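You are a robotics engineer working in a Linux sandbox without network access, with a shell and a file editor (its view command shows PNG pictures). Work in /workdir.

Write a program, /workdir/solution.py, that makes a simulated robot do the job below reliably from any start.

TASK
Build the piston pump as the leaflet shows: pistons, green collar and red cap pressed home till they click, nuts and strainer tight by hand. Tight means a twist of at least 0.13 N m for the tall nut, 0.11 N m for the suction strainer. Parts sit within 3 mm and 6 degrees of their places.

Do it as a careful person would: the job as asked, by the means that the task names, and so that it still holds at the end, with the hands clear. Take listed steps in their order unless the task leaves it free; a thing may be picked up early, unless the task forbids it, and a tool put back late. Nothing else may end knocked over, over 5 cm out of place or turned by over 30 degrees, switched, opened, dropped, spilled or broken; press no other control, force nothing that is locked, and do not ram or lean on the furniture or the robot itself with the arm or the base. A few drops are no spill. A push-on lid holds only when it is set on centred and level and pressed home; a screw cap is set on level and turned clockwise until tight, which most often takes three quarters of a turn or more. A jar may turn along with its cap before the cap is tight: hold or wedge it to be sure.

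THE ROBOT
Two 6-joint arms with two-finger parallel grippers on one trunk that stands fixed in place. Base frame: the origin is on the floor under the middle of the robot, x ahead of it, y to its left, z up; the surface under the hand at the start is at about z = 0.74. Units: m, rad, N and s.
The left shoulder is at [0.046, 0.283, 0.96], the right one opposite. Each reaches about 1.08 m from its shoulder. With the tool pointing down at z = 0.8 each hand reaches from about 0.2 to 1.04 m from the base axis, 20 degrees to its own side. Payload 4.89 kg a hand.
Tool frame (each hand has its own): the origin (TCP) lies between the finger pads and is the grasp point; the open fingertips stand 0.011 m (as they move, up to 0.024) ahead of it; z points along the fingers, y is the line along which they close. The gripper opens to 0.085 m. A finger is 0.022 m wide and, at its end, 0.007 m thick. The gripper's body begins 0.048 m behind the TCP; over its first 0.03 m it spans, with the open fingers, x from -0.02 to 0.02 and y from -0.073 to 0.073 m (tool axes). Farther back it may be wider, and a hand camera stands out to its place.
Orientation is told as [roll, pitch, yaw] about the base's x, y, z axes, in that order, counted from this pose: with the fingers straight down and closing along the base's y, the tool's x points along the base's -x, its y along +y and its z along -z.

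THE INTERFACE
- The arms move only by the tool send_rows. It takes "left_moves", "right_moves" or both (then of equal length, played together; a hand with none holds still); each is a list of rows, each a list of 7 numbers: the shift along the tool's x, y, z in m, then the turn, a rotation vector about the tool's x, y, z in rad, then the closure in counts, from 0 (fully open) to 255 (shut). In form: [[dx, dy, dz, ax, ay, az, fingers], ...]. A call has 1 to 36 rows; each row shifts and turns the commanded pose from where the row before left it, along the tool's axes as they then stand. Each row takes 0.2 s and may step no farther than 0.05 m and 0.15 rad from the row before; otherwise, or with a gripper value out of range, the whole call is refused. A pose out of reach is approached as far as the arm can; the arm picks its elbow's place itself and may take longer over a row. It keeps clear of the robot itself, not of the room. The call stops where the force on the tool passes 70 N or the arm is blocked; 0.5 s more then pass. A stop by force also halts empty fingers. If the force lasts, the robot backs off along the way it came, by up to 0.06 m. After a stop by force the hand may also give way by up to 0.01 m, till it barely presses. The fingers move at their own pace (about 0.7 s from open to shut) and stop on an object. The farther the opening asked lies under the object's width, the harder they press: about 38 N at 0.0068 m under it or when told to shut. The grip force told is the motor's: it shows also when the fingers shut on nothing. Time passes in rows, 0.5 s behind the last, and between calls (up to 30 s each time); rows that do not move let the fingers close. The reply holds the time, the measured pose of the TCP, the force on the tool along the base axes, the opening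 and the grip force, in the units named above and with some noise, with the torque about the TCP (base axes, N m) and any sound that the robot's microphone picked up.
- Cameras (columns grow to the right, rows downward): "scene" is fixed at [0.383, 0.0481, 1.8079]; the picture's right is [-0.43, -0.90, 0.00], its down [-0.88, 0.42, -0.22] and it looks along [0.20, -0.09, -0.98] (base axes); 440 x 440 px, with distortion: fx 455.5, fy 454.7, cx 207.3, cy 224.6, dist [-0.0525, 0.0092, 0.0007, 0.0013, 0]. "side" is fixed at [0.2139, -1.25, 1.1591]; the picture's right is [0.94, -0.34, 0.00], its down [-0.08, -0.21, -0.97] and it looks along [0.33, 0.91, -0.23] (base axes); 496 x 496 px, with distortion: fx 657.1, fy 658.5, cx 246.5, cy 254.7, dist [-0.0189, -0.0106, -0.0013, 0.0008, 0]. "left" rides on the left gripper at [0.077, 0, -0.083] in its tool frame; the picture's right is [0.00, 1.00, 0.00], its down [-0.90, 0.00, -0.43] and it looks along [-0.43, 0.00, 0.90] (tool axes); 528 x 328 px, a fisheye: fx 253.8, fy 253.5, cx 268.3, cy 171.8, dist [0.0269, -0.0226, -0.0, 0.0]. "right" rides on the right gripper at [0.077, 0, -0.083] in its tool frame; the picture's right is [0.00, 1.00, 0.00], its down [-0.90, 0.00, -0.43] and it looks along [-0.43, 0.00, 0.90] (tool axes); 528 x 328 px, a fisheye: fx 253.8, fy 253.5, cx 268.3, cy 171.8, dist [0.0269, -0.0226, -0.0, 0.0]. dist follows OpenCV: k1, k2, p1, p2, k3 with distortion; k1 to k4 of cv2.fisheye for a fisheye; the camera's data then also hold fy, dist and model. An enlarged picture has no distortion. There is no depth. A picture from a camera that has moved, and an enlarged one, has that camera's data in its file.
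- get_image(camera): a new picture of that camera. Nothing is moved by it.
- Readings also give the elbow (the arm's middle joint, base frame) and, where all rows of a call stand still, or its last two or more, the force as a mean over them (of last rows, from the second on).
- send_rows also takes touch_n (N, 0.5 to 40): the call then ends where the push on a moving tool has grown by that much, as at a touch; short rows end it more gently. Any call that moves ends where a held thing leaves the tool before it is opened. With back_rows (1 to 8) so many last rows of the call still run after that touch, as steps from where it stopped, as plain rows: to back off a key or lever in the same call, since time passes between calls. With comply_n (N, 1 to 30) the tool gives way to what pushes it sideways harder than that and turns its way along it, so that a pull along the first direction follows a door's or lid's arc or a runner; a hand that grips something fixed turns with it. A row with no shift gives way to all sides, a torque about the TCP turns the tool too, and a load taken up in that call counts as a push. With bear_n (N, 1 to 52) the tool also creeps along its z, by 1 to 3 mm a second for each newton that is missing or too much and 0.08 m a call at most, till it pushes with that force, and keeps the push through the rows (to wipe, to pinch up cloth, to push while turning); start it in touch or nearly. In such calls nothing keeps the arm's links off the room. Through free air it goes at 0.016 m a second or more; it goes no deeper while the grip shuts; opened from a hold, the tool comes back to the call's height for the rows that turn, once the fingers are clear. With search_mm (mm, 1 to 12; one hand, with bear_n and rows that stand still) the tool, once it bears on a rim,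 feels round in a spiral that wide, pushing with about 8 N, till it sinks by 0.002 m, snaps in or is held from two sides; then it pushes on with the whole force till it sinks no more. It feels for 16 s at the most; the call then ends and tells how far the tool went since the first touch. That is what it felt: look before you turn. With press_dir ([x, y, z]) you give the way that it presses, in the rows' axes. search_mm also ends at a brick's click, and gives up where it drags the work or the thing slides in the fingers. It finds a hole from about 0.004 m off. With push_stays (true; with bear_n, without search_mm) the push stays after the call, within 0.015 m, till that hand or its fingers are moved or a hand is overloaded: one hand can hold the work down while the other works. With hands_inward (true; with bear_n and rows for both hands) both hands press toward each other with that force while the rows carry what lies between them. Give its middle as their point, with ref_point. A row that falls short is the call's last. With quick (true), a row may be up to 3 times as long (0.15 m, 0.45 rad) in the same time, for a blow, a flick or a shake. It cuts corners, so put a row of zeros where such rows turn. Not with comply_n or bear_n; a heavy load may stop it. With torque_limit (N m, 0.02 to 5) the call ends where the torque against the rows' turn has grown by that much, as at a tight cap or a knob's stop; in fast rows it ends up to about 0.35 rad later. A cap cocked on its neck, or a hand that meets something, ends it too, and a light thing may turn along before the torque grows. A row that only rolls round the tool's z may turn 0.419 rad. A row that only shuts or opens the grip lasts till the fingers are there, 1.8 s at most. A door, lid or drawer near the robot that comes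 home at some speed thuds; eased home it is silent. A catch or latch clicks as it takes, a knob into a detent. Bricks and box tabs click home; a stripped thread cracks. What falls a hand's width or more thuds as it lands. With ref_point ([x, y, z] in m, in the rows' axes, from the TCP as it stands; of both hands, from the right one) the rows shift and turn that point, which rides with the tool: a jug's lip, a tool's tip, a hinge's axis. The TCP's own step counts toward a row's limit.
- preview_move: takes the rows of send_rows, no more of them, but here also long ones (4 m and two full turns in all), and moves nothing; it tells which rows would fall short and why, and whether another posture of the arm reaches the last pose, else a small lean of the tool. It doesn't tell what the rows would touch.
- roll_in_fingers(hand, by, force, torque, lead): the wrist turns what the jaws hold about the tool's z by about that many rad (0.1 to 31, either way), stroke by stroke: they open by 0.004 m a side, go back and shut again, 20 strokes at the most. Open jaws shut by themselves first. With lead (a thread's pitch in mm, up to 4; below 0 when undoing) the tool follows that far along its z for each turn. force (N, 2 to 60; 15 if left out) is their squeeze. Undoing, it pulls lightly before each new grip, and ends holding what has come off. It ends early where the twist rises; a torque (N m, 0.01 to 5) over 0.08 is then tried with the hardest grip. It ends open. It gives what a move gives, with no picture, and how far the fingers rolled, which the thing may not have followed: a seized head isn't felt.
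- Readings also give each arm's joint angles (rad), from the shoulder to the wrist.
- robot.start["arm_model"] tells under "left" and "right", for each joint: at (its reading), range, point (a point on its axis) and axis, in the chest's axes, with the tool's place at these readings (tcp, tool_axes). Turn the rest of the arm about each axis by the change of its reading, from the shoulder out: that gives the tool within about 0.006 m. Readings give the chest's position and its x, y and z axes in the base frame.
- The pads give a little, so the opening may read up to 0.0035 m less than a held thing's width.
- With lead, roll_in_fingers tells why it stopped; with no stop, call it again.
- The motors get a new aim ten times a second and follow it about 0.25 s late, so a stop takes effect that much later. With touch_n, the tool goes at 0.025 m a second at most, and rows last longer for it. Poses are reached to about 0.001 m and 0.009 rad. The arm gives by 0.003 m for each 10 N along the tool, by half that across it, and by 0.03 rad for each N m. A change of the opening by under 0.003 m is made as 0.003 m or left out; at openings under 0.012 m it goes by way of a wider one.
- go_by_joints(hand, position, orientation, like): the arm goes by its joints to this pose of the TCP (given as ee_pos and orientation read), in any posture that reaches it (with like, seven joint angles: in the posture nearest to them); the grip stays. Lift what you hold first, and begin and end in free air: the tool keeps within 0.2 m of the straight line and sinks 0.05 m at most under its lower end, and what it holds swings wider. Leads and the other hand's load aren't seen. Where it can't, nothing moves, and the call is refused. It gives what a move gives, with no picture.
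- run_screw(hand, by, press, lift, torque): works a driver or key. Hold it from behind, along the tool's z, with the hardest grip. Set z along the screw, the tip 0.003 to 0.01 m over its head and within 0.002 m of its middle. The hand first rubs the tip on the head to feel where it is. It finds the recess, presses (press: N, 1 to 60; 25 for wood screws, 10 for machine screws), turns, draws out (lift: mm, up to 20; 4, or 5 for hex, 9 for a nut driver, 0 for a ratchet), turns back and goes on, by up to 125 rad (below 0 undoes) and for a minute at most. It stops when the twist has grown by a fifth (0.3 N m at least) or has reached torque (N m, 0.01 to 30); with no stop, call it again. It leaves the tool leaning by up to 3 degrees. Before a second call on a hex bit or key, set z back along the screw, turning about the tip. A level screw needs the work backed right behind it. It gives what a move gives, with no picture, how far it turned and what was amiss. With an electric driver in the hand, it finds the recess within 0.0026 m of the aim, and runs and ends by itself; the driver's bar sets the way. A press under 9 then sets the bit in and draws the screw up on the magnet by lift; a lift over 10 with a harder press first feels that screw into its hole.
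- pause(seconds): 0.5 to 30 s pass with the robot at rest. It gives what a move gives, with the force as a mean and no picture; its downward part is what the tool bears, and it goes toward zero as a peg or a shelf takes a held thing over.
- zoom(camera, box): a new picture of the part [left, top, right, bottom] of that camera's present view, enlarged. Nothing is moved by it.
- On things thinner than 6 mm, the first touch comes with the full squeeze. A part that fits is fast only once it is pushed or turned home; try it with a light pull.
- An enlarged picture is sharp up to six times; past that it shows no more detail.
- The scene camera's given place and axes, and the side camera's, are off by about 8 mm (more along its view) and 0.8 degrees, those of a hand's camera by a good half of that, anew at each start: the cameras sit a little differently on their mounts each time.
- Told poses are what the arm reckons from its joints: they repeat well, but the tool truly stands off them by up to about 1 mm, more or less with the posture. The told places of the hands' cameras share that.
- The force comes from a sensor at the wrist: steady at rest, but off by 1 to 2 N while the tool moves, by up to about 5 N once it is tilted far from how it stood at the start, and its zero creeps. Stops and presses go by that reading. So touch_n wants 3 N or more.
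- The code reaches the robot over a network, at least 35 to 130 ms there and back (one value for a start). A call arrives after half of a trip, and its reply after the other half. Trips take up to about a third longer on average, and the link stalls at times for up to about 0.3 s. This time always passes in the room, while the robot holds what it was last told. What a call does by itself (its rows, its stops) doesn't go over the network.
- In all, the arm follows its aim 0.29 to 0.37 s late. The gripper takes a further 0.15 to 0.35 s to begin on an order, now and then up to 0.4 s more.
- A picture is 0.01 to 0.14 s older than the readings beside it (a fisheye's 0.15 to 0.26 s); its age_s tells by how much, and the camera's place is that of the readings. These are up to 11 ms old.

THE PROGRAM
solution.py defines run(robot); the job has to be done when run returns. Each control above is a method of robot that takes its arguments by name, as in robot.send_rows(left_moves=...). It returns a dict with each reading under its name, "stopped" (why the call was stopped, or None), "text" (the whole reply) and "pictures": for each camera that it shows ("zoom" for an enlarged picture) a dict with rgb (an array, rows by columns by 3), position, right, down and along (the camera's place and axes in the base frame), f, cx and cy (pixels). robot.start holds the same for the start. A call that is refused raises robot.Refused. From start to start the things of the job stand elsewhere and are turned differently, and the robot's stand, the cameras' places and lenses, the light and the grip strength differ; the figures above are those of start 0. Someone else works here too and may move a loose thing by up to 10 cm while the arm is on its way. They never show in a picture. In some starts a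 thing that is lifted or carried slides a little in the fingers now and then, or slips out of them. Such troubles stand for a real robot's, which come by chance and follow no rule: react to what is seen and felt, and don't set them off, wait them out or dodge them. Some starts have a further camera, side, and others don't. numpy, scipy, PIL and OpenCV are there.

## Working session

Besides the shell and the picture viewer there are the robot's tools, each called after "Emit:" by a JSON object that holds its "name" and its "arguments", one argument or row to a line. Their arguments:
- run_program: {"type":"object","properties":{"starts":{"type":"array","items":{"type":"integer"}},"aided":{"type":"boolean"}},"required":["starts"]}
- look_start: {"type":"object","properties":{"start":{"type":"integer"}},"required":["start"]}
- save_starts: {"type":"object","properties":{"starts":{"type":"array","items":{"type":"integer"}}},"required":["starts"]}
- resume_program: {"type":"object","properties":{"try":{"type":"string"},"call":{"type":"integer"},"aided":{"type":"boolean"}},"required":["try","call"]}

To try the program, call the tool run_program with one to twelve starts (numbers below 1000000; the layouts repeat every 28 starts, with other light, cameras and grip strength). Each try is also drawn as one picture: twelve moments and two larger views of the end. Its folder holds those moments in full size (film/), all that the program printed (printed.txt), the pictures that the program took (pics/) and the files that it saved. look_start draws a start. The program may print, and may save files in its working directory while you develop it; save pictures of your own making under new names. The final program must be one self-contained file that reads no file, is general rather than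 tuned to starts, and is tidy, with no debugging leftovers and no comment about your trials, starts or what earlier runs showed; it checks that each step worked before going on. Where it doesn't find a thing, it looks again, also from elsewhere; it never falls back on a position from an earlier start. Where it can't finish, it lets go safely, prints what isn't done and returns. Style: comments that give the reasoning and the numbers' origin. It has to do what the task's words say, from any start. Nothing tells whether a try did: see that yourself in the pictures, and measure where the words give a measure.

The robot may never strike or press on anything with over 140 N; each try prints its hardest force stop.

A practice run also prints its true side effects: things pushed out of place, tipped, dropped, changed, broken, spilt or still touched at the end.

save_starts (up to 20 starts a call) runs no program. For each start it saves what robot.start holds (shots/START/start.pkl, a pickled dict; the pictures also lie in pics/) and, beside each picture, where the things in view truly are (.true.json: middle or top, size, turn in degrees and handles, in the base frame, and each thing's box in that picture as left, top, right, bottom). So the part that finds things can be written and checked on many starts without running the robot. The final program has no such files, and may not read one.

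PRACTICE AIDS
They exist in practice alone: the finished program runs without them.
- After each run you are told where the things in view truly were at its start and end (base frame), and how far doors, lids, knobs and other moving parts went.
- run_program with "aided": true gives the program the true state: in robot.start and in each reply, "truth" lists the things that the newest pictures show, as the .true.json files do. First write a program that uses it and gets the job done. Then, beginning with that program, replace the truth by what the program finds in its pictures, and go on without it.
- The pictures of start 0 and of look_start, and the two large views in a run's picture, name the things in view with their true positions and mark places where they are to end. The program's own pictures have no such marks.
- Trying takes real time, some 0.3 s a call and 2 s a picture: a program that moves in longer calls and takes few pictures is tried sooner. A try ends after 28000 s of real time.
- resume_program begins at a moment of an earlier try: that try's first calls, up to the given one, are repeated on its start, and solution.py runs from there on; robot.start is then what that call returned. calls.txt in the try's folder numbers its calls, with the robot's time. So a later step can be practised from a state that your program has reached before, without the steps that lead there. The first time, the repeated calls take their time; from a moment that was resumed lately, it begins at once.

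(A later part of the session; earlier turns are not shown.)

```bash
cd /workdir && cat src/e_hand.py src/f_plan.py src/g_cell.py
```

```text
# ------------------------------------------------------------------------------------ the hands
# A hand's axes: origin at the TCP, z up the fingers, y along their closing, the camera behind (at -x).

class Trouble(Exception):
    """A step did not work; it may on another attempt."""


class Hand:
    FLIP = np.array([-1, 1, -1])                 # from the hand's axes to the tool's
    CAMERA = (-77, 0, 83)
    # The arm, from robot.start["arm_model"]: upper arm and forearm together, then the wrist's offsets.
    ARM, ASIDE, OUTWARD, WRIST = 817., 134., 100., 242.

    def __init__(self, robot, side):
        self.robot, self.side, self.sign = robot, side, 1 if side == "left" else -1
        self.offset, self.sounds = np.zeros(3), ""
        # The told places of TCP and camera disagree by a fixed shift of about 1 mm. Everything is found
        # with the camera, so the TCP's readings are brought into line with it.
        picture = self.read(robot.start)["pictures"][side]
        self.offset = origin(camera_of(picture)) - apply(self.pose, self.CAMERA)
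        self.read(robot.start)
        self.aim, self.closure = self.pose, 0    # what the robot was last told; its rows count from there
        self.arrivals = 0                        # how many free moves have confirmed that aim
        chest = np.array(robot.start["chest position"])
        self.base = (chest + robot.start["arm_model"][side]["point"][0]) * 1000
        self.lens = inverse(self.pose) @ camera_of(picture)
        self.fisheye = picture["f"], np.array([picture["cx"], picture["cy"]]), np.array(picture["rgb"].shape[1::-1])
        # The calibration: the camera's true place, the colour of grey, the housing as this arm reckons.
        self.mount_error, self.white, self.housing = np.eye(4), np.ones(3), None

    def read(self, reply):
        roll, pitch, yaw = reply[self.side + "_orientation"]
        self.pose = pose(np.array(reply[self.side + "_ee_pos"]) * 1000 + self.offset, yaw, pitch, roll)
        self.opening = reply[self.side + "_grip_width"] * 1000
        self.force = np.array(reply[self.side + "_wrist_force"])
        self.text = reply["text"]
        self.sounds += reply.get("heard") or ""
        return reply

    def spare_reach(self, frame):
        wrist = apply(frame, UP * self.WRIST) - self.base
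        out = np.sqrt(max(length(wrist[:2]) ** 2 - self.ASIDE ** 2, 0)) - self.OUTWARD
        return self.ARM - np.hypot(out, wrist[2])

    def within_reach(self, frame, spare=15):
        """The pose, drawn towards the arm's base as far as need be."""
        inward = (self.base - origin(frame)) * [1, 1, 0]
        while self.spare_reach(frame) < spare:
            frame = shifted(frame, inward * 5 / length(inward))
        return frame

    def twist(self, frame):
        """The last joint's angle at this pose; it has 175 degrees each way."""
        dx, dy = (origin(frame) - self.base)[:2]
        return wrap(yaw_of(frame) - np.arctan2(dy, dx) - self.sign * np.arcsin(self.ASIDE / np.hypot(dx, dy)))

    def rows_to(self, goal, step, eased):
        """Rows from the aim to the goal, turning the way round that the wrist allows."""
        start, end = (np.r_[origin(frame), Rotation.from_matrix(frame[:3, :3]).as_euler("xyz")[::-1]]
                      for frame in (self.aim, goal))
        change = end - start
        change[3] += 2 * np.pi * round((self.twist(goal) - self.twist(self.aim) - change[3]) / (2 * np.pi))
        count = max(length(change[:3]) / step, np.abs(change[3:]).sum() / 0.145, 0.5)
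        shares = np.linspace(0, 1, int(np.ceil(count * (1.5 if eased else 1))) + 1)
        if eased:                                # starts and ends gently, at 1.5 times the mean speed midway
            shares = shares ** 2 * (3 - 2 * shares)
        frames = [pose(now[:3], *now[3:]) for now in start + shares[:, None] * change]
        self.aim = goal
        return [self.row(inverse(a) @ b) for a, b in zip(frames, frames[1:])]

    def row(self, move=np.eye(4)):
        turn = Rotation.from_matrix(move[:3, :3]).as_rotvec()
        return [*map(float, np.r_[self.FLIP * origin(move) / 1000, self.FLIP * turn]), self.closure]

    def send(self, rows, **options):
        """Plays the rows; returns why they were stopped, or None."""
        for first in range(0, len(rows), 36):
            reply = self.read(self.robot.send_rows(**{self.side + "_moves": rows[first:first + 36]}, **options))
            if reply["stopped"]:
                self.aim, self.arrivals = self.pose, 0
                return reply["stopped"]
        return None

    def move(self, *goals, step=45.):
        """Through free air."""
        stopped = self.send([row for goal in goals for row in self.rows_to(goal, step, eased=True)])
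        miss = inverse(self.aim) @ self.pose
        if stopped or length(origin(miss)) > 10:
            self.aim, self.arrivals = self.pose, 0
            raise Trouble(f"the {self.side} arm did not get where it was sent: {stopped or 'out of reach'}")
        # After a contact the robot's aim is not known exactly. The arm arrives within 1 mm of it, by
        # chance on either side, so the mean of the arrivals since then tells it.
        self.arrivals = min(self.arrivals + 1, 5)
        self.aim = self.aim @ nudge(np.r_[origin(miss), Rotation.from_matrix(miss[:3, :3]).as_rotvec()] / self.arrivals)

    def settle(self, goal):
        """Moves there, and asks once more if it stays off by more than the joints' steps explain."""
        for _ in range(3):
            self.move(goal)
            if length(origin(self.pose) - origin(goal)) < 0.9:
                return
            self.arrivals = min(self.arrivals, 1)

    def feel(self, goal, touch=5., step=1.5):
        """Goes slowly till the goal or a touch; returns how far it stayed short."""
        way = origin(goal) - origin(self.aim)
        self.send(self.rows_to(goal, step, eased=False), touch_n=touch)
        return float((origin(goal) - origin(self.pose)) @ way / max(length(way), 1e-6))

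    def push(self, way, force, travel):
        """Pushes on what lies within travel mm; the arm gives by up to half a millimetre a newton."""
        self.feel(shifted(self.aim, way * (travel + force / 2)), touch=force)

    def grope(self, way):
        """Feels round in a spiral for the hole beside which the held part has come down."""
        along = self.FLIP * (self.aim[:3, :3].T @ way)
        self.send([self.row()] * 8, bear_n=9, search_mm=3.5, press_dir=[float(v) for v in along])

    def roll(self, by, torque):
        """Screws down what lies between the fingers, and ends with them open."""
        self.read(self.robot.roll_in_fingers(hand=self.side, by=by, torque=torque, lead=1.5))
        self.aim, self.arrivals = self.pose, 0

    def open_to(self, opening):
        closure = int(np.clip(round((85 - opening) / 0.3333), 0, 255))       # 255 counts span the 85 mm
        if closure != self.closure:
            self.closure = closure
            self.send([self.row()])

    def view(self, box):
        self.read(self.robot.pause(seconds=0.5))                  # a picture is up to 0.26 s old
        picture = self.robot.zoom(camera=self.side, box=[int(round(v)) for v in box])["pictures"]["zoom"]
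        return View(picture, self.pose, self.opening, self.mount_error, self.white)

    def look(self, point, size):
        """An enlarged picture that spans size mm about the point."""
        f, centre, pixels = self.fisheye
        x, y, z = apply(inverse(self.pose @ self.lens @ self.mount_error), point)
        middle = centre + f * np.arctan2(np.hypot(x, y), z) * np.array([x, y]) / max(np.hypot(x, y), 1e-6)
        half = np.clip(f * np.arctan(size / 2 / length([x, y, z])), 44, 150)       # 44: six times enlarged
        middle = np.clip(middle, half, pixels - half)
        return self.view([*(middle - half), *(middle + half)])

    def facing(self, point, distance, yaw, slant=25.5 * DEG):
        """The pose in which the camera looks at the point, so much off the vertical."""
        frame = pose(yaw=yaw, pitch=25.5 * DEG - slant)
        return self.within_reach(shifted(frame, point - apply(frame @ self.lens, UP * distance)))

# ------------------------------------------------------------------------------------- the plan

class Grip:
    """A way to hold a part: across this width, the fingertips so low over its foot, the hand so turned."""

    def __init__(self, width, low, turn, at=(0, 0), lean=0., axes=np.eye(4)):
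        self.width, self.low = width, low
        self.frame = axes @ pose((at[0], at[1], low), turn, lean) @ pose(UP * tip_depth(width))


ALL_ROUND = span(np.pi, 15 * DEG)[1:]
GRIPS = {
    MAIN_BEARING: [Grip(42, 5, turn) for turn in ALL_ROUND],
    # Across its width the fingers keep 6 mm outward of its middle, to pass the stud at 192 degrees.
    ELEMENT: [Grip(30, 12, turn, (6, 0)) for turn in (0, np.pi)] + [Grip(31.8, 12, turn) for turn in (90 * DEG, -90 * DEG)],
    # By head and spring, the pads 3 mm short of the spring's end. The hand leans back to pass the studs,
    # and may lean aside to pass a tall neighbour of the rack.
    PISTON: [Grip(14, -5, 0, (-2, 0), -14 * DEG, pose(pitch=-90 * DEG) @ pose(roll=roll)) for roll in span(12 * DEG, 12 * DEG)],
    CAMSHAFT: [Grip(14, 46, turn) for turn in ALL_ROUND],
    CAM_BEARING: [Grip(38, 8, turn) for turn in ALL_ROUND],
    COLLAR: [Grip(33, 2.8, turn) for turn in ALL_ROUND],
    TUBE: [Grip(15, 11, turn) for turn in ALL_ROUND],
    # The ring is too wide for the hand: one finger goes into its hole, midway between two stud holes.
    RING: [Grip(41.3, 2.5, angle + side * 90 * DEG, polar(45.3, angle))
           for angle in (np.array([[0], [126], [246]]) + span(20, 20)).ravel() * DEG for side in (-1, 1)],
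    NUT: [Grip(17, 4, turn) for turn in ALL_ROUND[3::4]],
    CAP: [Grip(20, 4, turn) for turn in ALL_ROUND],
    STRAINER: [Grip(33.4, 21, turn) for turn in ALL_ROUND],
}


class Step:
    """A part and its place on the housing, and how it gets there.
    entry: it first meets its guide so far before that place.
    yaw: the hand's there, for a part that may sit turned any way.
    drop: it is let go so far before its place, where the fingers have no room to go on.
    force: the fingertips then push it home with this, opened by straddle and bearing top over its foot.
    click: whether that makes a sound.
    torque: it is screwed on instead, to this twist."""

    def __init__(self, kind, place, entry, yaw=None, drop=0., force=0., straddle=0., top=None, click=False, torque=0.):
        self.kind, self.place, self.entry, self.yaw, self.drop = kind, place, entry, yaw, drop
        self.force, self.straddle, self.top, self.click, self.torque = force, straddle, top or kind.height, click, torque
        self.way = place[:3, 2] * (1 if kind is PISTON else -1)


def leaflet():
    elements = [pose(yaw=angle) @ pose((DOWEL_CIRCLE - DOWELS_AT, 0, DECK)) for angle in ELEMENT_ANGLES]
    shaft = pose((0, 0, SEAT + 12 - 22), -90 * DEG)               # its flange rests on the main bearing
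    ring = pose((0, 0, DECK + 26 + 14))                           # it rests on the tubes' shoulders
    return [Step(MAIN_BEARING, pose((0, 0, SEAT)), DECK - SEAT, 0, drop=3.7, straddle=22),
            *[Step(ELEMENT, element, 16) for element in elements],
            *[Step(PISTON, element @ pose(BORE - [12, 0, 0], pitch=90 * DEG), 14, force=25, click=True) for element in elements],
            Step(CAMSHAFT, shaft, 22),
            Step(CAM_BEARING, shaft @ pose((THROW, 0, 24)), 14, 0, drop=8.5, straddle=27),
            Step(COLLAR, shaft @ pose((0, 0, 38)), 26, 0, drop=2, force=30, straddle=18, click=True),
            *[Step(TUBE, element @ pose(PORT - 8 * UP), 8, 0, force=20) for element in elements],
            Step(RING, ring, STUD_TOP - ring[2, 3], force=30, straddle=62, top=12),
            *[Step(NUT, ring @ pose(polar(STUD_CIRCLE, angle, 12)), 13, 0, torque=0.2) for angle in STUD_ANGLES],
            Step(CAP, ring @ pose((*OUTLET[:2], 16.6)), 12.5, 0, force=25, click=True),
            Step(STRAINER, ring @ pose((*NIPPLE[:2], 12)), 9, 0, torque=0.17)]

# ------------------------------------------------------------------------- moving about the bench

class Bench:
    """The two hands, and what they know of the things around the housing."""
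    # Where to look for parts, from the housing: a first round covers the mat, the rest overlap it.
    SPOTS = ([(x, y) for y in (-430, -170, 80, 300) for x in (-110, 100)]
             + [(0, y) for y in (400, 190, -50, -300, -500)] + [(230, y) for y in (-420, -150, 100, 350)])

    def __init__(self, robot):
        self.hands = [Hand(robot, "left"), Hand(robot, "right")]
        self.housing = pose((600, 0, 740))       # until it is found; the task gives the bench's height
        self.loose, self.clutter, self.fitted = [], np.zeros((0, 3)), []

    # ---- what is in the way

    def obstacles(self, without=None):
        """Points on top of everything that stands on the bench."""
        sides = np.vstack([Shape(6.).polygon(rectangle(-a, a, -a, a), z).points for a, z in ((91, 7.3), (80, 16))])
        points = [self.clutter, apply(self.housing, np.vstack([sides, loop(71, DECK, 60), loop(60, STUD_TOP, 24)]))]
        for thing in self.loose + [Thing(step.kind, self.housing @ step.place) for step in self.fitted]:
            if thing is not without:
                points.append(apply(thing.frame, thing.kind.shape.points))
        return np.vstack(points)

    def clearance(self, frame, opening, obstacles):
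        """How far the fingers, at this pose and opening, keep from the obstacles. Their section was
        measured: 22 by 8 mm for the last 18 mm, widening from there to the knuckles."""
        x, y, z = apply(inverse(frame), obstacles).T
        rise = z + tip_depth(opening)
        beside = np.abs(x) - np.interp(rise, [18, 36, 38], [11, 13.5, 19.5])
        beyond = np.abs(y) - opening / 2 - np.interp(rise, [18, 48, 75], [8, 31, 42])
        return float(np.max([beside, beyond, -rise], axis=0).min())

    def travel(self, hand, goal, hang=25., spread=75.):
        """Up, across and down, no higher than what stands on the way asks for. The hand and its load hang
        so far under the TCP and spread so far around it."""
        here, there = origin(hand.aim), origin(goal)
        route = [here, there]
        for end in (here, there):                # a corner beside the leaflet is left and entered along x
            x, y = (end - origin(self.housing))[:2]
            if x > 60 and abs(y) > 280 and abs(here[1] - there[1]) > 100:
                route.insert(1, end - (x - 60, 0, 0))
        route[1:-1] = sorted(route[1:-1], key=lambda point: abs(point[1] - here[1]))
        passed = np.vstack([np.linspace(a, b, 30) for a, b in zip(route, route[1:])])[:, :2]
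        tops = self.obstacles()
        near = np.linalg.norm(tops[:, None, :2] - passed, axis=2).min(axis=1) < spread
        height = max(tops[near, 2].max(initial=self.housing[2, 3]) + hang + 12, min(here[2], there[2]))
        legs = []
        for point, turned in [(here, hand.aim), *[(point, hand.aim) for point in route[1:-1]], (there, goal)]:
            leg = turned.copy()
            leg[:3, 3] = point[0], point[1], max(point[2], height)
            legs.append(hand.within_reach(leg, 3))
        legs = [hand.aim, *legs, goal]
        hand.move(*[b for a, b in zip(legs, legs[1:]) if not np.allclose(a, b, atol=0.01)] or [goal])

    def use(self, hand):
        """Sends the other hand out of the way, high up on its own side."""
        for other in self.hands:
            rest = pose((400, other.sign * 550, 1050))
            if other is not hand and length(origin(other.aim) - origin(rest)) > 20:
                self.travel(other, rest)

    # ---- looking

    def calibrate(self):
        """Finds the housing, and has each hand look at it from five sides."""
        right, found = self.hands[1], None
        self.use(right)
        for x, y in ((560, -100), (560, 150), (560, -350), (400, -100)):
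            right.move(right.within_reach(pose((x, y, 1110))))
            found = find_housing(right.view((148, 0, 388, 240)), self.housing[2, 3])
            if found is not None:
                break
        else:
            raise Trouble("the housing was not found")
        self.housing = found
        for hand in self.hands[::-1]:
            self.use(hand)
            middle, views = apply(self.housing, UP * DECK), []
            for yaw, slant, distance in ((0, 25.5, 240), (0, 0, 240), (75, 25.5, 220), (0, 35, 320), (-75, 25.5, 220)):
                self.travel(hand, hand.facing(middle, distance, yaw * DEG, slant * DEG))
                views.append(hand.look(middle, 190))
            hand.mount_error, hand.housing, share = calibrate(views, self.housing)
            if share < 0.6:
                raise Trouble(f"the {hand.side} camera could not be calibrated")
            deck = apply(hand.housing, np.vstack([loop(radius, DECK, 20) for radius in (30, 38, 45)]))
            hand.white = np.nanmedian(np.vstack([view.colours(deck) for view in views]), axis=0)
            self.housing = hand.housing

    def survey(self, spot, kinds):
        """Looks at 0.36 m of the bench about a spot and notes what is there."""
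        point = origin(self.housing) + (*spot, 0)
        # The hand stays upright, 0.32 m over the bench, and never goes farther ahead than the housing's rim.
        frame = pose(point + (min(-8, 60 - spot[0]), 0, 320))
        hand = max(self.hands, key=lambda hand: hand.spare_reach(frame) + 300 * (hand.sign * spot[1] > 0))
        self.use(hand)
        self.travel(hand, hand.within_reach(frame))
        hand.open_to(85)
        things, clutter = things_in(hand.look(point, 360), hand.housing, kinds)
        self.loose = distinct(self.loose + things)
        self.clutter = np.vstack([self.clutter, clutter])
        for thing in self.loose:
            if thing.kind is RING:
                self.clutter = self.clutter[np.linalg.norm((self.clutter - thing.middle)[:, :2], axis=1) > 85]

    def oversee(self, hand):
        """Brings the camera over the pump. The housing stands loose and may have crept under a push."""
        middle = apply(hand.housing, UP * DECK)
        self.travel(hand, hand.facing(middle, 240, 0))
        hand.open_to(85)
        share, found = refine(hand.look(middle, 190), HOUSING, hand.housing, [2, 2, 0, 0, 0, 0.02], others=self.built(hand))
        if share > 0.5:
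            change = inverse(hand.housing) @ found
            for each in self.hands:
                each.housing = each.housing @ change
            self.housing = hand.housing

    def built(self, hand):
        return [(step.kind.shape, hand.housing @ step.place) for step in self.fitted]

    def missing(self):
        held = [thing.kind for thing in self.loose + self.fitted]
        return [kind for kind in [*ON_THE_BENCH, RACK] if held.count(kind) < kind.count]

    def take_stock(self):
        for spot in self.SPOTS[7::-1]:
            self.survey(spot, [*ON_THE_BENCH, RACK])
        for spot in self.SPOTS[8:]:
            if self.missing():
                self.survey(spot, self.missing())
```

```bash
cd /workdir && cat src/h_job.py wrap.py build.py x_nut.py; cat lg.sh dev.py tr.py; ls; ls runs
```

```text
# ------------------------------------------------------------------------------------ the assembly

class Job(Bench):
    GAP = 5.                                     # between a pad and the part, before the fingers close

    # ---- picking up

    def placing(self, hand, step, held):
        """The hand's pose that puts the part, held as it is, in its place."""
        place = hand.housing @ step.place
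        if step.yaw is not None:
            place = pose(origin(place), yaw_of(hand.housing) + step.yaw + yaw_of(held))
        return place @ inverse(held)

    def choose(self, thing, step, hands):
        """The hand and grip with room for the fingers and the least strain on reach and wrist."""
        obstacles, options = self.obstacles(without=thing), []
        for hand in hands:
            for grip in GRIPS[thing.kind]:
                pick = thing.frame @ grip.frame
                ends = [shifted(pick, UP * 50), shifted(self.placing(hand, step, inverse(grip.frame)), UP * (step.entry + 30))]
                spare = min(hand.spare_reach(frame) for frame in ends)
                twists = [abs(hand.twist(frame)) for frame in ends]
                if spare > 5 and max(twists) < 165 * DEG:
                    room = self.clearance(pick, grip.width + 2 * self.GAP, obstacles)
                    options.append((min(room, 8) + min(spare, 100) / 50 - 0.5 * sum(twists) - 0.7 * abs(yaw_of(pick)), hand, grip))
        return max(options, key=lambda option: option[0], default=(0, None, None))[1:]

    def inspect(self, hand, thing, pick):
        """Looks at a part from over it, and corrects its pose."""
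        kind = thing.kind
        over = pose((*thing.middle[:2], thing.middle[2] + kind.height / 2 + 50 + 1.5 * max(kind.radius, 20)), yaw_of(pick))
        self.travel(hand, hand.within_reach(over, 8))
        hand.open_to(85)
        view = hand.look(thing.middle, max(85, 2.7 * kind.radius))
        foot = thing.middle[2] - kind.height / 2 - self.housing[2, 3]
        level = hand.housing[2, 3] + TRAY_TOP * (foot > TRAY_TOP / 2)
        found = locate(view, kind, np.r_[thing.middle[:2], level], 10)
        if not found or found.quality < LIKELY:
            self.loose.remove(thing)
            raise Trouble(f"the {kind.name} is no longer where it was")
        thing.frame = found.frame

    def grasp(self, hand, thing, pick, width, rise):
        """Lowers the open fingers round a part from so high over its grip, and closes them."""
        hand.open_to(width + 2 * self.GAP)
        hand.settle(shifted(pick, UP * (rise + 6)))
        if thing.kind is not PISTON:
            view = hand.look(thing.middle, max(85, 2.7 * thing.kind.radius))
            found = best_fit(view, thing.kind, scan(view, thing.kind.shape, [thing.frame], grid(3, 0.7), 0.7), [1, 1, .3, 0, 0, .03], paint=0)
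            if not found or found.quality < 0.45:
                self.loose.remove(thing)
                hand.move(shifted(hand.aim, UP * 40))
                raise Trouble(f"the {thing.kind.name} is no longer where it was")
        if hand.feel(pick, step=3) > 1.5:
            raise Trouble(f"the fingers met something on their way to the {thing.kind.name}")
        hand.open_to(0)
        self.loose = [other for other in self.loose if other is not thing]
        self.check_hold(hand, thing.kind, width)
        held = inverse(hand.pose) @ thing.frame
        return shifted(held, (0, -apply(held, origin(inverse(thing.frame) @ pick))[1], 0))     # the pads centre it

    def check_hold(self, hand, kind, width):
        if not -4.5 < hand.opening - width < 2.5:                 # the pads give by up to 3.5 mm
            raise Trouble(f"the {kind.name} is not in the fingers")

    def fetch(self, step):
        kind = step.kind
        if kind is PISTON:
            return self.draw_piston(step)
        things = sorted([thing for thing in self.loose if thing.kind is kind], key=lambda thing: -thing.quality)
        thing = things[0]
        self.last = thing.middle
        hand, grip = self.choose(thing, step, self.hands)
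        self.use(hand)
        self.inspect(hand, thing, thing.frame @ grip.frame)
        hand, grip = self.choose(thing, step, [hand])
        held = self.grasp(hand, thing, thing.frame @ grip.frame, grip.width, kind.height - grip.low)
        return hand, grip, held

    def draw_piston(self, step):
        rack = [thing for thing in self.loose if thing.kind is RACK][0]
        count = sum(done.kind is PISTON for done in self.fitted)
        obstacles = self.obstacles(without=rack)
        thing = Thing(PISTON, rack.frame @ RACK_SLOTS[count])
        grip = max(GRIPS[PISTON], key=lambda grip: min(8, self.clearance(thing.frame @ grip.frame, 22, obstacles)) - tilt_of(thing.frame @ grip.frame))
        held = inverse(GRIPS[PISTON][1].frame)
        hand = max(self.hands, key=lambda hand: min(hand.spare_reach(shifted(thing.frame @ grip.frame, UP * 60)),
                                                    hand.spare_reach(shifted(self.placing(hand, step, held), UP * 70))))
        self.use(hand)
        self.travel(hand, hand.facing(rack.middle, 215, yaw_of(rack.frame), 30 * DEG))
        hand.open_to(85)
        view = hand.look(rack.middle, 165)
        rack.frame = best_fit(view, RACK, scan(view, RACK.shape, [shifted(rack.frame, UP * (hand.housing[2, 3] - rack.frame[2, 3]))], grid(8, 1), 1), [2, 2, .3, 0, 0, .03], paint=0).frame
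        thing.frame = rack.frame @ RACK_SLOTS[count]
        pick = thing.frame @ grip.frame
        self.travel(hand, shifted(pick, UP * 30))
        held = self.grasp(hand, thing, pick, 14, 12)
        hand.feel(shifted(hand.aim, -17 * thing.frame[:3, 2]), touch=10, step=3)
        return hand, grip, held

    # ---- putting in

    def measure(self, hand, kind, held):
        """The part's pose in the fingers, in which it may have slid or swung."""
        view = hand.look(apply(hand.pose @ held, kind.middle), max(2.6 * kind.radius, 1.4 * kind.height, 50) + 12)
        found = locate_held(view, kind, held)
        if not found or found.quality < LIKELY or kind is PISTON:
            return held
        return inverse(hand.pose) @ found.frame

    def insert(self, hand, step, grip, held):
        """Carries the part to its guide and slides it in. Returns how far it stayed short of its place."""
        way = hand.housing[:3, :3] @ step.way
        clear = UP * 25 - way * (step.entry + 3) if step.kind is PISTON else UP * (max(step.entry, 40 * (step.kind is CAM_BEARING)) + 8)
        self.travel(hand, shifted(self.placing(hand, step, held), clear), max(-origin(held)[2], 32), 75 + step.kind.radius)
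        self.check_hold(hand, step.kind, grip.width)
        goal = self.placing(hand, step, self.measure(hand, step.kind, held))
        hand.settle(shifted(goal, -way * (step.entry + 3)))
        end = shifted(goal, -way * step.drop)
        if hand.feel(end, touch=7) + step.drop > step.entry - 2.5 and not step.torque:
            hand.grope(way)
        return (origin(goal) - origin(hand.pose)) @ way

    def release(self, hand, grip, rise):
        hand.open_to(grip.width + 7)
        hand.move(shifted(hand.aim, UP * rise))

    def tamp(self, hand, step, proud):
        """Pushes a part home with the fingertips: friction alone bears less than a click takes."""
        place, way = hand.housing @ step.place, hand.housing[:3, :3] @ step.way
        if step.kind is PISTON:                  # with the side of the shut fingers, leaning clear of the studs
            touch = place @ pose(pitch=-90 * DEG) @ pose((-11, 0, -5), 0, -5 * DEG) @ pose(UP * tip_depth(0))
            before = shifted(touch, -way * (proud + 4))
            hand.move(shifted(before, UP * 18))
            hand.open_to(0)
            if hand.feel(before, step=3) > 3:
                raise Trouble("the fingers found no room behind the piston")
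        else:
            before = pose(apply(place, UP * (step.top + tip_depth(step.straddle) + proud + 4)), yaw_of(hand.aim) * (step.kind is not RING))
            hand.move(before)
            hand.open_to(step.straddle)
        hand.push(way, step.force or 12, proud + 4 + 3)
        hand.move(before)

    def screw(self, hand, step):
        for _ in range(4):
            hand.roll(31, step.torque)
            if "twist" in hand.text or "tight" in hand.text:
                break

    def verify(self, hand, step):
        self.oversee(hand)
        kind, place, way = step.kind, hand.housing @ step.place, hand.housing[:3, :3] @ step.way
        view = hand.look(apply(place, kind.middle), max(70, 2.7 * kind.radius))
        others = [(HOUSING, hand.housing), *self.built(hand)]
        turns = np.arange(0, kind.period, 6 * DEG) if step.yaw is not None and kind.period else [0]
        shifts = np.vstack([grid(1, 0.5) - way * proud for proud in range(-2, 14)])
        results = scan(view, kind.shape, [place @ pose(yaw=turn) for turn in turns], shifts, 0.6, others)
        return best_fit(view, kind, results[:2], [0.3, 0.3, 2, 0.02, 0.02, 0.05], others=others, paint=0)

    def fit(self, step):
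        hand, grip, held = self.fetch(step)
        hand.sounds = ""
        proud = self.insert(hand, step, grip, held)
        if step.torque:
            self.screw(hand, step)
        self.release(hand, grip, 18 if step.kind is PISTON else step.kind.height - grip.low + 5)
        if step.force:
            self.tamp(hand, step, max(proud, 0))
        self.verify(hand, step)

    def build(self):
        for step in leaflet()[len(self.fitted):]:
            for attempt in range(3):
                try:
                    self.fit(step)
                    break
                except Trouble as trouble:
                    print(trouble)
                    if attempt == 2 or "no longer" not in str(trouble):
                        raise
                    self.survey((self.last - origin(self.housing))[:2], ON_THE_BENCH)
            self.fitted.append(step)


def run(robot):
    job = Job(robot)
    job.calibrate()
    job.take_stock()
    job.build()

# ======================================================================= development wrapper
import os,pickle,time,traceback,base64,zlib
np.set_printoptions(suppress=True,linewidth=170,precision=2)
_LOG=open('log.txt','w'); _N=[0]; _T0=time.time()
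def log(*a):
    _LOG.write(' '.join(str(x) for x in a)+'\n'); _LOG.flush()
_print=print
def print(*a):
    log('PRINT',*a); _print(*a)
def six(f): 
    return np.r_[origin(f),Rotation.from_matrix(f[:3,:3]).as_euler('xyz')[::-1]/DEG]
KINDS={k.name:k for k in globals().values() if isinstance(k,Kind)}
class _Proxy:
    def __init__(s,r): s.r=r; s.start=pickle.loads(zlib.decompress(base64.b64decode(STUB))) if STUB else r.start; s.Refused=r.Refused; s.job=None
    def __getattr__(s,name):
        def call(**k):
            _N[0]+=1
            r=getattr(s.r,name)(**k)
            side=k.get('hand') or ('left' if 'left_moves' in k else 'right' if 'right_moves' in k else None)
            a={q:(len(v) if q.endswith('moves') else np.round(v,2) if q in('press_dir','ref_point') else v) for q,v in k.items()}
            if name=='send_rows': a['c']=k[side+'_moves'][-1][6]
            line=f'{_N[0]} {name.replace("send_rows","")} '+' '.join(f'{q.replace("_moves","")}={v}' for q,v in a.items())
            if side and side+'_ee_pos' in r:
                h=[h for h in s.job.hands if h.side==side][0]; o=r[side+'_orientation']
                p=pose(np.array(r[side+'_ee_pos'])*1e3+h.offset,o[2],o[1],o[0]); H=h.housing if h.housing is not None else np.eye(4)
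                line+=f" | t{r['time_s']:.0f} at{np.round(six(inverse(H)@p),1)} err{np.round(origin(p)-origin(h.aim),1)} F{np.round(r[side+'_wrist_force'],1)} Tq{np.round(r[side+'_wrist_torque'],2)} w{r[side+'_grip_width']*1e3:.1f} f{r[side+'_finger_force']}"
            txt=[l for l in r.get('text','').split('\n') if l.strip() and not l.startswith(('time_s','left_','right_','chest')) and 'joints allow' not in l]
            if name not in('zoom',): line+=' || '+' / '.join(txt)
            extra=[q for q in r if q not in s.start and q!='truth' and 'joints allow' not in q and 'mean force' not in q]
            if extra: line+=f' EXTRA {[(q,r[q]) for q in extra]}'
            log(line); return r
        return call
os.makedirs('fits',exist_ok=True)
_view=Hand.view; _VIEWS=[]
def _v(s,box):
    v=_view(s,box); v.n=_N[0]; v.side=s.side; v.im=None
    pic=dict(rgb=v.rgb.astype(np.uint8),f=v.f,cx=v.centre[0],cy=v.centre[1],position=origin(v.told)/1e3,right=v.told[:3,0],down=v.told[:3,1],along=v.told[:3,2])
    pickle.dump(dict(pic=pic,hand=s.pose,opening=s.opening,mount=s.mount_error,white=s.white,housing=s.housing,side=s.side,fitted=len(_JOB[0].fitted)),open(f'fits/{v.n:04d}.pkl','wb'))
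    cv2.imwrite(f'fits/{v.n:04d}.jpg',pic['rgb'][...,::-1])
    return v
Hand.view=_v
_best=best_fit
def best_fit(view,kind,results,leeway,axes=np.eye(4),others=(),paint=.5):
    t=_best(view,kind,results,leeway,axes,others,paint)
    if view.pixel_size(origin(results[0][1]) if results else view.eye)<.45 and results:
        H=[h for h in _JOB[0].hands if h.side==view.side][0].housing
        f=t.frame if t else results[0][1]
        log(f'   fit@{view.n} {kind.name} scan {results[0][0]:.2f}',f'q {t.quality:.2f}' if t else f'NONE paint {painted(view,kind,f):.2f}','in housing',np.round(six(inverse(H)@f),1),'in hand',np.round(six(inverse(view.hand_pose)@f),1))
        if view.im is None or (t and t.quality>view.im):
            view.im=t.quality if t else 0
            im=view.rgb.astype(np.uint8)[...,::-1].copy(); P,_=kind.shape.seen(f,view,others)
            for u in view.project(apply(f,P)): cv2.circle(im,(int(u[0]*16),int(u[1]*16)),14,(0,0,255) if t else (255,0,255),-1,cv2.LINE_AA,4)
            cv2.imwrite(f'fits/{view.n:04d}.jpg',im)
            pickle.dump((kind.name,f),open(f'fits/{view.n:04d}.fit','wb'))
    return t
def _save(j):
    st=dict(n=_N[0],housing=j.housing,clutter=j.clutter.astype(np.float32),loose=[(t.kind.name,t.frame,t.quality) for t in j.loose],fitted=len(j.fitted),
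            hands=[{k:v for k,v in h.__dict__.items() if k not in('robot','text')} for h in j.hands],
            rest={k:v for k,v in j.__dict__.items() if k not in('hands','housing','clutter','loose','fitted','robot')})
    pickle.dump(st,open(f'state{len(j.fitted):02d}.pkl','wb')); log(f'==== checkpoint {len(j.fitted)} call {_N[0]} real {time.time()-_T0:.0f}s')
class _Stop(BaseException): pass
class _Fitted(list):
    def append(s,x):
        list.append(s,x); _save(_JOB[0])
        if len(s)>=STOP: raise _Stop()
_JOB=[None]; _init=Job.__init__; _cal=Job.calibrate; _stock=Job.take_stock
def _i(j,robot):
    _init(j,robot); robot.job=j; _JOB[0]=j; j.fitted=_Fitted()
    if STATE:
        st=pickle.loads(zlib.decompress(base64.b64decode(STATE))); _N[0]=st["n"]; log(f"==== checkpoint {st[chr(102)+chr(105)+chr(116)+chr(116)+chr(101)+chr(100)]} resumed")
        j.housing,j.clutter=st['housing'],st['clutter'].astype(float); j.loose=[Thing(KINDS[n],f,q) for n,f,q in st['loose']]
        j.fitted=_Fitted(leaflet()[:st['fitted']]); j.__dict__.update(st['rest'])
        for h,d in zip(j.hands,st["hands"]): h.__dict__.update(d)
def _c(j):
    if not STATE:
        _cal(j)
        for h in j.hands: log('cal',h.side,six(h.mount_error),six(h.housing),h.white)
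def _s(j):
    if not STATE:
        _stock(j); log('stock',[(t.kind.name,round(t.quality,2),np.round(t.middle-origin(j.housing)),round(tilt_of(t.frame)/DEG)) for t in j.loose]); _save(j)
        if STOP==0: raise _Stop()
Job.__init__=_i; Job.calibrate=_c; Job.take_stock=_s
_run=run
def run(robot):
    try: _run(_Proxy(robot))
    except _Stop: pass
    except Exception: log(traceback.format_exc()); _print(traceback.format_exc()[-500:])
    _print('fitted',len(_JOB[0].fitted),'calls',_N[0],'real',round(time.time()-_T0))
_over=Bench.oversee
def _o(j,hand):
    h0=hand.housing; _over(j,hand); log('   housing moved',six(inverse(h0)@hand.housing)[[0,1,3]] if hand.housing is not h0 else 'NOT FOUND')
Bench.oversee=_o
#!/usr/bin/env python3
"""build.py final | build.py STOP [run_dir checkpoint] [+extra.py]"""
import sys,glob,pickle,base64,zlib
src=''.join(open(f).read() for f in sorted(glob.glob('/workdir/src/[a-z]_*.py')))
args=[a for a in sys.argv[1:] if not a.startswith('+')]; extra=''.join(open(a[1:]).read() for a in sys.argv[1:] if a.startswith('+'))
if args[0]!='final':
    state=None
    if len(args)>1:
        raw=open(f'/workdir/runs/{args[1]}/state{int(args[2]):02d}.pkl','rb').read()
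        st=pickle.loads(raw)
        if 'offset' not in st['hands'][0]:
            import numpy as np
            for h in st['hands']:
                D=[d for d in (pickle.load(open(f,'rb')) for f in glob.glob(f'/workdir/runs/{args[1]}/fits/*.pkl')) if d['side']==h['side']]
                h['offset']=np.mean([np.array(d['pic']['position'])*1e3-(d['hand']@[-77,0,83,1])[:3] for d in D],0)
                for k in('pose','aim'): h[k]=h[k].copy(); h[k][:3,3]+=h['offset']
                h['lens'][:3,3]=(-77,0,83)
            raw=pickle.dumps(st)
        state=base64.b64encode(zlib.compress(raw)).decode()
        print('resume',args[1],'call',pickle.loads(raw)['n'])
    stub=pickle.load(open('/workdir/shots/0/start.pkl','rb')); stub['pictures']={k:{**v,'rgb':v['rgb']*0} for k,v in stub['pictures'].items() if k in('left','right')}
    src+=f'\nSTUB={base64.b64encode(zlib.compress(pickle.dumps(stub))).decode() if state else None!r}\n'
    src+=f'\nSTOP={int(args[0])}\nSTATE={state!r}\n'+open('/workdir/wrap.py').read()+extra
compile(src,'solution.py','exec'); open('/workdir/solution.py','w').write(src)
def _spin(hand,angle,pace=0.41):
    n=int(np.ceil(abs(angle)/pace)); hand.aim=hand.aim@pose(yaw=angle)
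    return [hand.row(pose(yaw=angle/n))]*n
def _grip(hand,opening):
    hand.closure=int(np.clip(round((85-opening)/0.3333),0,255)); return [hand.row()]
_m=Job.measure
def _measure(self,hand,kind,held):
    _m(self,hand,kind,held); log('  held',six(held)); return held
Job.measure=_measure
_p=Job.placing
def _placing(self,hand,step,held):
    if step.torque:
        at=origin(hand.housing@step.place)
        return pose(at,150*DEG-hand.twist(pose(at))+yaw_of(held))@inverse(held)
    return _p(self,hand,step,held)
Job.placing=_placing
_rd=Hand.read
def _read(s,r):
    s.torque=r[s.side+'_wrist_torque'][2]; return _rd(s,r)
Hand.read=_read
def _screw(self,hand,step):
    w=17 if step.kind is NUT else 33.4
    axis=hand.housing@step.place; start=shifted(hand.aim,-UP*1.2)
    rows=[r for k in range(1,7) for r in hand.rows_to(shifted(axis@pose(yaw=-48*DEG*k)@inverse(axis)@start,-UP*0.2*k),2,False)]
    stop=hand.send(rows,torque_limit=0.12); turned=288*DEG
    z=origin(hand.pose)[2]
    while not stop and turned<60:
        rows=_grip(hand,w+9)+_spin(hand,300*DEG)
        z-=1.25
        rows+=hand.rows_to(pose((*origin(axis)[:2],z+0.6),yaw_of(hand.aim)),5,False)+[hand.row()]+_grip(hand,w-3)
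        hand.send(rows); t0=hand.twist(hand.pose)
        fast=turned<(36 if step.kind is NUT else 0)
        stop=hand.send(_spin(hand,-300*DEG,0.41 if fast else 0.146),torque_limit=0.08)
        turned+=t0-hand.twist(hand.pose); log('   turned',turned,'torque',hand.torque)
    hand.open_to(0)
    for _ in range(25):
        if hand.torque>0.22: break
        hand.send(_spin(hand,-0.04)); log('   torque',hand.torque)
Job.screw=_screw
#!/bin/bash
# lg.sh run from to  (checkpoints)
sed -n "/checkpoint $2 /,/checkpoint $3 /p" /workdir/runs/$1/log.txt | grep -v -E "^[0-9]+ (pause|zoom)" | sed -E -e 's/(left|right) joints allow[^]]*\]//' -e "s/EXTRA \[\(.(left|right)(_mean| joints).*//" -e 's/send_rows //' -e 's/the force on the tool changed by as much as was asked; the commanded pose now lies on the row.s line, as far along as the tool got/TOUCH/' -e 's/; the commanded pose is now the measured one//' -e 's/ \((left|right) hand\)//' -e 's/ +/ /g' -e 's/\[ /[/g' -e 's/ \]/]/g' -e 's/\|\| *$//' | cut -c1-${W:-260}
import glob,pickle,time,cv2,numpy as np
from mont import mont
np.set_printoptions(suppress=True,linewidth=170,precision=2)
exec(''.join(open(f).read() for f in sorted(glob.glob('/workdir/src/[a-z]_*.py'))))
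def over(view,shape,frame,others=(),scale=1,im=None,col=(0,0,255)):
    if im is None: im=cv2.resize(view.rgb.astype(np.uint8)[...,::-1],None,fx=scale,fy=scale,interpolation=cv2.INTER_CUBIC)
    P,_=shape.seen(frame,view,others)
    for u in (view.project(apply(frame,P))+.5)*scale-.5: cv2.circle(im,(int(u[0]*16),int(u[1]*16)),14,col,-1,cv2.LINE_AA,4)
    return im
def hpose(r,h):
    o=r[h+'_orientation']; return pose(np.array(r[h+'_ee_pos'])*1e3,o[2],o[1],o[0])
def mkview(i,*a): return View(i[3],hpose(i[2],i[1]),i[2][i[1]+'_grip_width']*1e3,*a)
def six(f): return np.r_[origin(f),Rotation.from_matrix(f[:3,:3]).as_euler('xyz')[::-1]/DEG]
KINDS={k.name:k for k in list(globals().values()) if isinstance(k,Kind)}
def load(run,n):
    d=pickle.load(open(f'/workdir/runs/{run}/fits/{n:04d}.pkl','rb')); v=View(d['pic'],d['hand'],d['opening'],d['mount'],d['white']); v.housing=d['housing']; v.d=d; v.n=n
    try: name,v.fit=pickle.load(open(f'/workdir/runs/{run}/fits/{n:04d}.fit','rb')); v.kind=KINDS[name]
    except FileNotFoundError: v.kind=v.fit=None
    return v
def views(run):
    return [load(run,int(f[-8:-4])) for f in sorted(glob.glob(f'/workdir/runs/{run}/fits/*.pkl'))]
import json,glob,numpy as np
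def truth(i):
    th={}
    for f in glob.glob(f'/workdir/shots/{i}/pics/*.true.json'):
        for t in json.load(open(f))['things']: th[(t['name'],tuple(t['centre']))]=t
    T={}
    for t in th.values(): T.setdefault(t['name'],[]).append(t)
    return T
bak
build.py
dev.py
explib.py
fitdim.py
g1.pkl
g1.py
g2.py
g3.py
g4.py
g5.py
lg.sh
main.py
mont.py
pg.py
pics
runs
shots
solution.py
src
start0
t1.py
t10.py
t11.py
t12.py
t13.py
t14.py
t15.py
t16.py
t2.py
t3.py
t4.py
t5.py
t6.py
t7.py
t8.py
t9.py
tr.py
v
wrap.py
x_arr.py
x_nut.py
003_start1
004_start2
005_start2
006_start2
007_start2
008_start2
009_start2
010_start11
010_start12
010_start25
010_start27
011_start0
011_start2
012_start0
013_start0
014_start0
015_start0
016_start0
016_start3
016_start5
016_start7
017_start3
018_start3
019_start3
020_start3
```

View /workdir/start0/pics/000_scene.png

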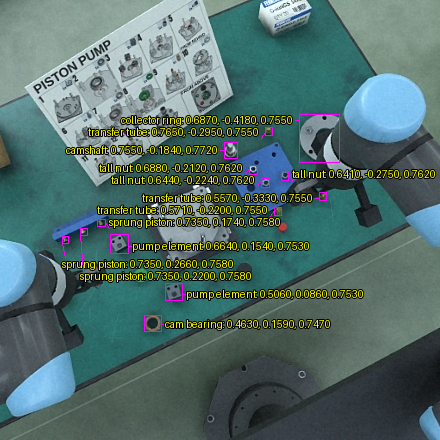

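```bash
cd /workdir && ls runs/018_start3 runs/018_start3/film runs/020_start3; W=230 ./lg.sh 018_start3 4 8 | head -120
```

```text
runs/018_start3:
calls.txt
film
film.png
fits
log.txt
pics
printed.txt
solution.py
state10.pkl
state11.pkl
state12.pkl
state13.pkl
state14.pkl
state15.pkl
state16.pkl
state17.pkl
state18.pkl
state19.pkl

runs/018_start3/film:
00_477s.png
01_503s.png
02_559s.png
03_588s.png
04_620s.png
05_688s.png
06_775s.png
07_897s.png
08_987s.png
09_1080s.png
10_1212s.png
11_1262s.png

runs/020_start3:
calls.txt
film
film.png
fits
log.txt
pics
printed.txt
solution.py
state15.pkl
state16.pkl
state17.pkl
state18.pkl
state19.pkl
```

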